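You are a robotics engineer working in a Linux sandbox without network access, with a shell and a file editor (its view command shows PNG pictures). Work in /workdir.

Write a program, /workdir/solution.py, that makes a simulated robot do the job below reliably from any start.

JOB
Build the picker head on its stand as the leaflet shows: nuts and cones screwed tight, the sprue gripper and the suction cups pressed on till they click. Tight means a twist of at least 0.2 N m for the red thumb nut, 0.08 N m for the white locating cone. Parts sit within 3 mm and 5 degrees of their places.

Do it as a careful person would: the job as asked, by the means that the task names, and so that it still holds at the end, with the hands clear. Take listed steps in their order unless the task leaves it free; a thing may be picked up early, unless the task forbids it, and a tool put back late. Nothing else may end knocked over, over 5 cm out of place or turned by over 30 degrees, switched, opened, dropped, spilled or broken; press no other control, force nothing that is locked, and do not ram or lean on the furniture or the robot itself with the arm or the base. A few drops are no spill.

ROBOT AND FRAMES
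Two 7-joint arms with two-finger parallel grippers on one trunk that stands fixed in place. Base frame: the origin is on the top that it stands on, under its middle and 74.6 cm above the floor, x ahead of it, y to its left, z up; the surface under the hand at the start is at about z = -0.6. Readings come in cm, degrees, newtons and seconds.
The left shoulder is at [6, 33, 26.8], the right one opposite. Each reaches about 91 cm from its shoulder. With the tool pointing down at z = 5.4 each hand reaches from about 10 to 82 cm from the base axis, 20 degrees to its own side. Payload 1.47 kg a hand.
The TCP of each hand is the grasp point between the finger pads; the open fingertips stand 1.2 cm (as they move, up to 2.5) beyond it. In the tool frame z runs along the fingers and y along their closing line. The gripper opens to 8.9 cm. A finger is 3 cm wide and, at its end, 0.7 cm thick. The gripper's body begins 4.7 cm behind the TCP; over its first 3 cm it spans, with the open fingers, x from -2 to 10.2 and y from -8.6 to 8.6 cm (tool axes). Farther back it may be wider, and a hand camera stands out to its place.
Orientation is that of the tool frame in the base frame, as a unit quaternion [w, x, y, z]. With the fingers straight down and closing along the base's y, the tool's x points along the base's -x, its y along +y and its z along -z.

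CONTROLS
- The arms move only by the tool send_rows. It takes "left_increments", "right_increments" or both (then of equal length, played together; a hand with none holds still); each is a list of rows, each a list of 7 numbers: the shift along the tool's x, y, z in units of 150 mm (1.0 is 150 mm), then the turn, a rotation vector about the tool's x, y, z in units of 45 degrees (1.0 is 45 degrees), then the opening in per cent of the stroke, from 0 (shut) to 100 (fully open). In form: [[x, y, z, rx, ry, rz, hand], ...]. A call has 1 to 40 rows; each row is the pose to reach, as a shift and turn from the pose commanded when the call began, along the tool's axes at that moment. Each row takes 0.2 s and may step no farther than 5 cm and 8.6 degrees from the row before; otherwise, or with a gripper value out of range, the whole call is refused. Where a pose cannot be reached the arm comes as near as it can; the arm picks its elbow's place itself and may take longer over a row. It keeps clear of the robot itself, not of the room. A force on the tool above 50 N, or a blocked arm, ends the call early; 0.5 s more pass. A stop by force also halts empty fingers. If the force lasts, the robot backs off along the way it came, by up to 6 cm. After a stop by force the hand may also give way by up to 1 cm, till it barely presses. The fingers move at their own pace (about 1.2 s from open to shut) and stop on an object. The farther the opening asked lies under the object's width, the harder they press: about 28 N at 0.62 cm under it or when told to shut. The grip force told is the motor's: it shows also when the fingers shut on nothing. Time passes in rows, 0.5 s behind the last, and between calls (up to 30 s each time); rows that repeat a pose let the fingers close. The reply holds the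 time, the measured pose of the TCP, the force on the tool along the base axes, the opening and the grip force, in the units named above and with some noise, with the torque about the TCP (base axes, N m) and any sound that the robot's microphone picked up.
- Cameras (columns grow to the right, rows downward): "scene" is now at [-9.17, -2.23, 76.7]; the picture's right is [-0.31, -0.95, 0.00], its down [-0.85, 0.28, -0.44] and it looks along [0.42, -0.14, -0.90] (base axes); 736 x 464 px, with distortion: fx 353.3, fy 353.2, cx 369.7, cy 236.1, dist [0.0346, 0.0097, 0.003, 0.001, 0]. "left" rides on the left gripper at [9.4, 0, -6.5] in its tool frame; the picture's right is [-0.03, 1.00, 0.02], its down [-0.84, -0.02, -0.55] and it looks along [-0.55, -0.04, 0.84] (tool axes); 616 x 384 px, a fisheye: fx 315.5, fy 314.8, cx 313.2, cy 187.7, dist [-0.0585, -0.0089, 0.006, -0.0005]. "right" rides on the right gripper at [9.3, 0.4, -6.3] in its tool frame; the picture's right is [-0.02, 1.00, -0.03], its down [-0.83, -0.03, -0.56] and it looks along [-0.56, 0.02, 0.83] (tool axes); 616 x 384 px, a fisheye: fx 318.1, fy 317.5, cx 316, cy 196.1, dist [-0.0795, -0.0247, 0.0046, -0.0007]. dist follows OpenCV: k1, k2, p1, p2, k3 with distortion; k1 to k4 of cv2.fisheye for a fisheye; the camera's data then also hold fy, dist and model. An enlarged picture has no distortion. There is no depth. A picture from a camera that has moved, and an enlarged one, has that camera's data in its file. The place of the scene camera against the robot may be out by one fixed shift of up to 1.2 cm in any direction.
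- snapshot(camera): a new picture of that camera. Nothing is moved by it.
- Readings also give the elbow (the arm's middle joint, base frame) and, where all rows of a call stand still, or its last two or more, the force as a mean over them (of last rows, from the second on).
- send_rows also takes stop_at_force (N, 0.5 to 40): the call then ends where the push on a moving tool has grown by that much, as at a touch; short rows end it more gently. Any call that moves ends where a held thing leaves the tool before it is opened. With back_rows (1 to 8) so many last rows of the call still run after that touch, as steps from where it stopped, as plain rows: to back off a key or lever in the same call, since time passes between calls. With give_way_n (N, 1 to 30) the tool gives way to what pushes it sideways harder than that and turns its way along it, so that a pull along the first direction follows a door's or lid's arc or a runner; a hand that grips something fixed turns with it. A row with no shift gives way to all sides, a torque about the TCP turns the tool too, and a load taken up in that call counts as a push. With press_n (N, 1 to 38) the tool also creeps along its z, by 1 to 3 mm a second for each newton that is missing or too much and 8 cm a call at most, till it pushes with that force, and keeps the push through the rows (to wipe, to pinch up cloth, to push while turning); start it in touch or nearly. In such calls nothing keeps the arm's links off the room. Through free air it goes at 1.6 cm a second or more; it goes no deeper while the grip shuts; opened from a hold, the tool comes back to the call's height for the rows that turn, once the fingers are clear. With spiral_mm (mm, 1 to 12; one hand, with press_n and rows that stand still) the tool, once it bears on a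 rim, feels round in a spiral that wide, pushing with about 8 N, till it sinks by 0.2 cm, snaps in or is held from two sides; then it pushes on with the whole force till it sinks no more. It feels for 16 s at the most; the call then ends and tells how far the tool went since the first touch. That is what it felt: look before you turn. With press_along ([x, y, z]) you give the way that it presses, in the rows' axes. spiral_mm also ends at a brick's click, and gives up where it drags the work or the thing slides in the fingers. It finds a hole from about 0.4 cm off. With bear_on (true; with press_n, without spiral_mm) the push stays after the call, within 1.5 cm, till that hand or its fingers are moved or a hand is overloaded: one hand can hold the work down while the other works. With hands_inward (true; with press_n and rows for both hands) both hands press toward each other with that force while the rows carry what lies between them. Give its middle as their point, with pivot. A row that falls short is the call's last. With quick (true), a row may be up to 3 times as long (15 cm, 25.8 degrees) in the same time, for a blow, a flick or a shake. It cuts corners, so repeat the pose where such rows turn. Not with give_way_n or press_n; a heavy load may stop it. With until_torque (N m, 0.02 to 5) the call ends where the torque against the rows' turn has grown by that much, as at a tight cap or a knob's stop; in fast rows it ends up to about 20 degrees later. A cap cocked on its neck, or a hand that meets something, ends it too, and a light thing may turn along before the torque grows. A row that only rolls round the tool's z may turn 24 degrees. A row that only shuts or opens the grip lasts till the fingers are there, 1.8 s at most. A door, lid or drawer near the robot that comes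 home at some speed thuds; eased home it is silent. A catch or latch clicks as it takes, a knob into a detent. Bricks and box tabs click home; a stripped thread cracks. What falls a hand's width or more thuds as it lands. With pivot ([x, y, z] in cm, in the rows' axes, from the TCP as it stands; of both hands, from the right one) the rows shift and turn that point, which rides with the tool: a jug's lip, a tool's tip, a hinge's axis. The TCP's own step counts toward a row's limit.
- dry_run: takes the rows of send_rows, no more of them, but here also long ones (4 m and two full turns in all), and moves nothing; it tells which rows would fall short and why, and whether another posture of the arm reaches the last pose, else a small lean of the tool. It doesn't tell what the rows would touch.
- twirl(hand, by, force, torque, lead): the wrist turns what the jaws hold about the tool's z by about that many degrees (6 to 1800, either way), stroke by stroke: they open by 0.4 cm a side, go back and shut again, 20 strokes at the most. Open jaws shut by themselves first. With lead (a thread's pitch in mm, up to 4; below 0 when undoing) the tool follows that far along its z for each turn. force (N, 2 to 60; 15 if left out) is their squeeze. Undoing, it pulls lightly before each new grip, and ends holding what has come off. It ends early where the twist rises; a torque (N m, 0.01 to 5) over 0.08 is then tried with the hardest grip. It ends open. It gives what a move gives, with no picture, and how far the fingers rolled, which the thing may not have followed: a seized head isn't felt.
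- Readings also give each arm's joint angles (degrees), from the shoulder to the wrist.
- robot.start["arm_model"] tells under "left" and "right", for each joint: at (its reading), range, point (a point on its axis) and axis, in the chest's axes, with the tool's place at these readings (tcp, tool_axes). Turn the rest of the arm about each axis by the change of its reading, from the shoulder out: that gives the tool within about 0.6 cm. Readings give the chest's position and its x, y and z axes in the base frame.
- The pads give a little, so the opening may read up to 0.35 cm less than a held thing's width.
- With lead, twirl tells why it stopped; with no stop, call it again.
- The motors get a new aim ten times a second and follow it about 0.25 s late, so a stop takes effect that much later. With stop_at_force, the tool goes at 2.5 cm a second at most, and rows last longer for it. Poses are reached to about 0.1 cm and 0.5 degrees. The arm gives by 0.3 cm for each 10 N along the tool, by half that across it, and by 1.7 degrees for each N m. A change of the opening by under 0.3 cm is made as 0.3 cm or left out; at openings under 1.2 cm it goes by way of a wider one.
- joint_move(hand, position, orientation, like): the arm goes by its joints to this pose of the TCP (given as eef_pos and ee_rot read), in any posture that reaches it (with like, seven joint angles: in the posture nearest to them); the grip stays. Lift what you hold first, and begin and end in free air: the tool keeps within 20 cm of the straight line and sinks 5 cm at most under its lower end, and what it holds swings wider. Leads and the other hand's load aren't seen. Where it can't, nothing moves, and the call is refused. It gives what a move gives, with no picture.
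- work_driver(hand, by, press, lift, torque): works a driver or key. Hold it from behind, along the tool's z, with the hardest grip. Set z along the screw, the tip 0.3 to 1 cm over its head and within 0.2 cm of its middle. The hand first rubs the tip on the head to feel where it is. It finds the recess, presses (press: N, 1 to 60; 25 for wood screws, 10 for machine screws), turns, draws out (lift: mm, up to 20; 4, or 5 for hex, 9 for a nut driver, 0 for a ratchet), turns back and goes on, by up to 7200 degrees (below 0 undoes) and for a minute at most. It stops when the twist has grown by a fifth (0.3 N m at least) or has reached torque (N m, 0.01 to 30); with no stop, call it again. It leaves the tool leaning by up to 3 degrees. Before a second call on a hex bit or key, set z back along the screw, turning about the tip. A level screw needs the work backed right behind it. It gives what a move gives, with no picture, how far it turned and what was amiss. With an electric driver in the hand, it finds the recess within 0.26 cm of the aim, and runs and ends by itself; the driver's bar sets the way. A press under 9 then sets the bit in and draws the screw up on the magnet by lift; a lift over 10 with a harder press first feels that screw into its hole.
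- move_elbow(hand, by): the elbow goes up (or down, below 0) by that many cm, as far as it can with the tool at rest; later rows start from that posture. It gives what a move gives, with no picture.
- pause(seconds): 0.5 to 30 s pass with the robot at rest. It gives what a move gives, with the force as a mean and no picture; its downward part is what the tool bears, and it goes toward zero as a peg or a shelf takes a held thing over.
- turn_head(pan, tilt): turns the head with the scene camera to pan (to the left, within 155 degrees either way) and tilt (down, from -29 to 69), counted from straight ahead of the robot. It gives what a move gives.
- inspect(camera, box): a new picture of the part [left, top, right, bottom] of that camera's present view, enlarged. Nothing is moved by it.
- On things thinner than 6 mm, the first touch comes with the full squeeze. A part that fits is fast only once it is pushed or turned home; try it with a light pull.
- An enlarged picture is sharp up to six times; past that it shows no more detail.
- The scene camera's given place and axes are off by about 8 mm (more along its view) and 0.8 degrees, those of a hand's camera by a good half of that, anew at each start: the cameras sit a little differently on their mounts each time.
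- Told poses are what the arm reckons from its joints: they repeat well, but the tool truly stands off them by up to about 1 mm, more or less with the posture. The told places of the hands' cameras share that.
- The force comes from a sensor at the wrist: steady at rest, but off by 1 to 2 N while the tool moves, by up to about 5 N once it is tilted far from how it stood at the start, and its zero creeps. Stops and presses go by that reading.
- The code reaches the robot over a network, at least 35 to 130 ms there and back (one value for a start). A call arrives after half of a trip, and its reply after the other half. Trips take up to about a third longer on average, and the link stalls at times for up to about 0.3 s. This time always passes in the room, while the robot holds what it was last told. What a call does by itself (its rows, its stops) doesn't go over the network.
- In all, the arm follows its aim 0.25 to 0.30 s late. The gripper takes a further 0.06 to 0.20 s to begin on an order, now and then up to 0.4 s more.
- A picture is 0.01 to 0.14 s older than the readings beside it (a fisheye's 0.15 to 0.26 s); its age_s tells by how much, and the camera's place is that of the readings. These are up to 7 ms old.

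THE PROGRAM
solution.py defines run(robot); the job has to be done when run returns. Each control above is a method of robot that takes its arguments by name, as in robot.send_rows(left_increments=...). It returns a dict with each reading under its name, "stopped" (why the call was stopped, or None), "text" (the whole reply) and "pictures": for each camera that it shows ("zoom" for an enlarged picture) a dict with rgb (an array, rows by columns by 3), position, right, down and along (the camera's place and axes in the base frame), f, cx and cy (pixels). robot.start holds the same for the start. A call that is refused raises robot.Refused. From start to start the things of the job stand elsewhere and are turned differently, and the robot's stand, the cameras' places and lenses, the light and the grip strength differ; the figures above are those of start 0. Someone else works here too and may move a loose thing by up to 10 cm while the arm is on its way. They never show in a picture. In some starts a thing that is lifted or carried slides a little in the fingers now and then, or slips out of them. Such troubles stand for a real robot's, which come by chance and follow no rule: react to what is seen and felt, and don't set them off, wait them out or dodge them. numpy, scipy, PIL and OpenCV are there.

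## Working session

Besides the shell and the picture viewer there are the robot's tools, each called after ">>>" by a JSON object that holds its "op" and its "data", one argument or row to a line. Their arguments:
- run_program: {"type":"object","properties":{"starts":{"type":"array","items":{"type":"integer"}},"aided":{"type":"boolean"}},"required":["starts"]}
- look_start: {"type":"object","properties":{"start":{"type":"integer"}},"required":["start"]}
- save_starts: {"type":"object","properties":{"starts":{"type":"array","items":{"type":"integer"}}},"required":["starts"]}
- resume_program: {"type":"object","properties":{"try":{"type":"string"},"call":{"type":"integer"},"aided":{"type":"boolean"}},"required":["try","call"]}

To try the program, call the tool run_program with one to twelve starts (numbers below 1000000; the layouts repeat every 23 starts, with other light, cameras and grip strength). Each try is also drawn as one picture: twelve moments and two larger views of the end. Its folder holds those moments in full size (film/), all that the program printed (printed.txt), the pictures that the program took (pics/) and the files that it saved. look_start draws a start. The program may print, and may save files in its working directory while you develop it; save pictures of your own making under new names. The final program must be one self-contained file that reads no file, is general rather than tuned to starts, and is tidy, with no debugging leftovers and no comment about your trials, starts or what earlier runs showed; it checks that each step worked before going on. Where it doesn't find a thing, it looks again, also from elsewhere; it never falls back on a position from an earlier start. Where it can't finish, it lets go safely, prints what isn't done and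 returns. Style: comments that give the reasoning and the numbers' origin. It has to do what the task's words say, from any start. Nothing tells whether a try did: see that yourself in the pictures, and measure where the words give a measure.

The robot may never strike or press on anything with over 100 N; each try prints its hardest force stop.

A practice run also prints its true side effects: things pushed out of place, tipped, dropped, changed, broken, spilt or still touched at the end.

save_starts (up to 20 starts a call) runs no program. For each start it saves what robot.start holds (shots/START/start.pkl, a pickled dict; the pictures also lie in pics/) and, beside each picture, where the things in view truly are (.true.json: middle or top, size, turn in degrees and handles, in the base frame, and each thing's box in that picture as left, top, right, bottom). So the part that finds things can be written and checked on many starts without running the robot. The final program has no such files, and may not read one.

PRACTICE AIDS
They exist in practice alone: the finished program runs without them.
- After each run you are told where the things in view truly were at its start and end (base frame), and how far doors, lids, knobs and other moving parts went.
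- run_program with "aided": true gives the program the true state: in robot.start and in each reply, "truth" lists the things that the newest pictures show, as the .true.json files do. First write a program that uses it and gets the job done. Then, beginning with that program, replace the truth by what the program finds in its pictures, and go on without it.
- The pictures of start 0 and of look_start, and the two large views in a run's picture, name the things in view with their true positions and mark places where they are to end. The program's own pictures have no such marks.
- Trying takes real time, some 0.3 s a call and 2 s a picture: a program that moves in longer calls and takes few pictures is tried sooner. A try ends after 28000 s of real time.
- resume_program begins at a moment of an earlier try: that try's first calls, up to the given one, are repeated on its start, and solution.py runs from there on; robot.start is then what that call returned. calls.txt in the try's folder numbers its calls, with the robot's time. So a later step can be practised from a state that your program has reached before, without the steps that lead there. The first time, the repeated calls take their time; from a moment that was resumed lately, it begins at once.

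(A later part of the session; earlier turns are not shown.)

View /workdir/tmp/r62.png

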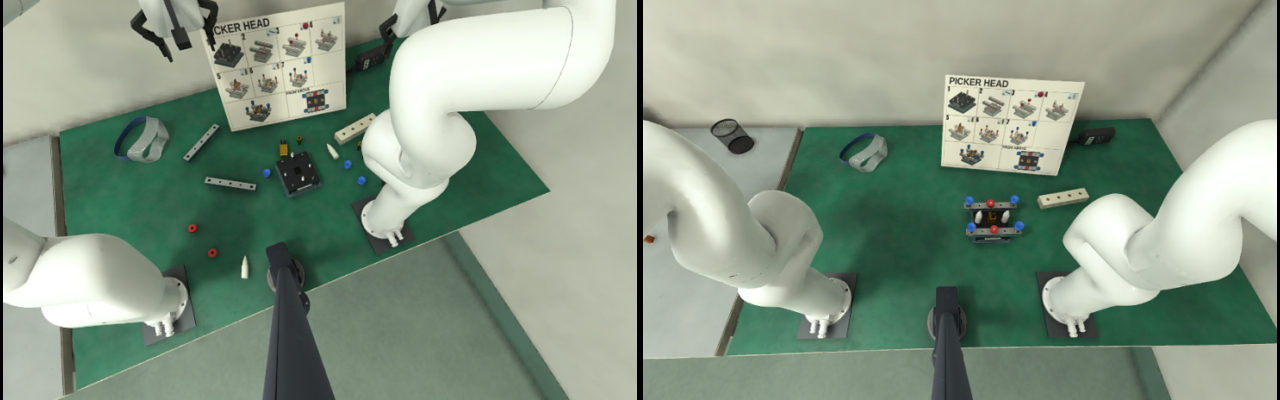

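```bash
cd /workdir; grep -n -i 'trial\|start [0-9]\|earlier run\|debug\|TODO\|open(\|imwrite\|imread\|truth' solution.py; grep -n 'print(' solution.py; sed -n 1,32p solution.py; cmp solution.py runs/034_start58/solution.py && echo same-as-run; cat runs/034_start*/printed.txt | sort | uniq -c | sort -rn
```

```text
2548:        print(f"Trying again: {trouble}.")
2663:        print("The picker head is built.")
2666:        print(f"Giving up: {trouble}. Not mounted: {', '.join(names)}.")
"""Builds the picker head on its stand in the leaflet's order: the rails, the thumb nuts, the
locating cones, the sprue gripper, the cup stems and the suction cups.

The head camera finds the bench. The hand cameras then map it from above: the stand, the parts
and whatever the arms must keep clear of. There is no depth, so each thing is a known shape whose
edges are fitted to those in the pictures. The stand also serves to calibrate the hand cameras.

Each part is located from close by, stood upright if it lies, measured in the fingers, lowered
onto its seat with a force stop, twirled tight or pressed home, and then looked at. A step that
goes wrong raises Trouble, and the work goes on from what is seen then.

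Lengths are in cm, angles in degrees and forces in N. Places are in the base frame unless
another is named.
"""

import copy
import heapq
import itertools
import re
from contextlib import contextmanager
from dataclasses import dataclass, replace
from functools import cached_property, lru_cache

import cv2
import numpy as np
from scipy import ndimage
from scipy.spatial.distance import cdist
from scipy.spatial.transform import Rotation

# ---------------------------------------------------------------- geometry

X, Y, Z = np.eye(3)
same-as-run
     12 The picker head is built.
      5 Trying again: the locating cone left the fingers.
      3 Trying again: the cup stem left the fingers.
      1 Trying again: the thumb nut left the fingers.
      1 Trying again: the thumb nut is not where it was.
      1 Trying again: the sprue gripper needs another grip.
      1 Trying again: the right arm would come too near itself.
      1 Trying again: the fingers did not get the sprue gripper.
      1 Trying again: the fingers did not get the locating cone.
      1 Trying again: the cup stem needs another grip.
      1 Trying again: something lies where the cup stem was to go.
```

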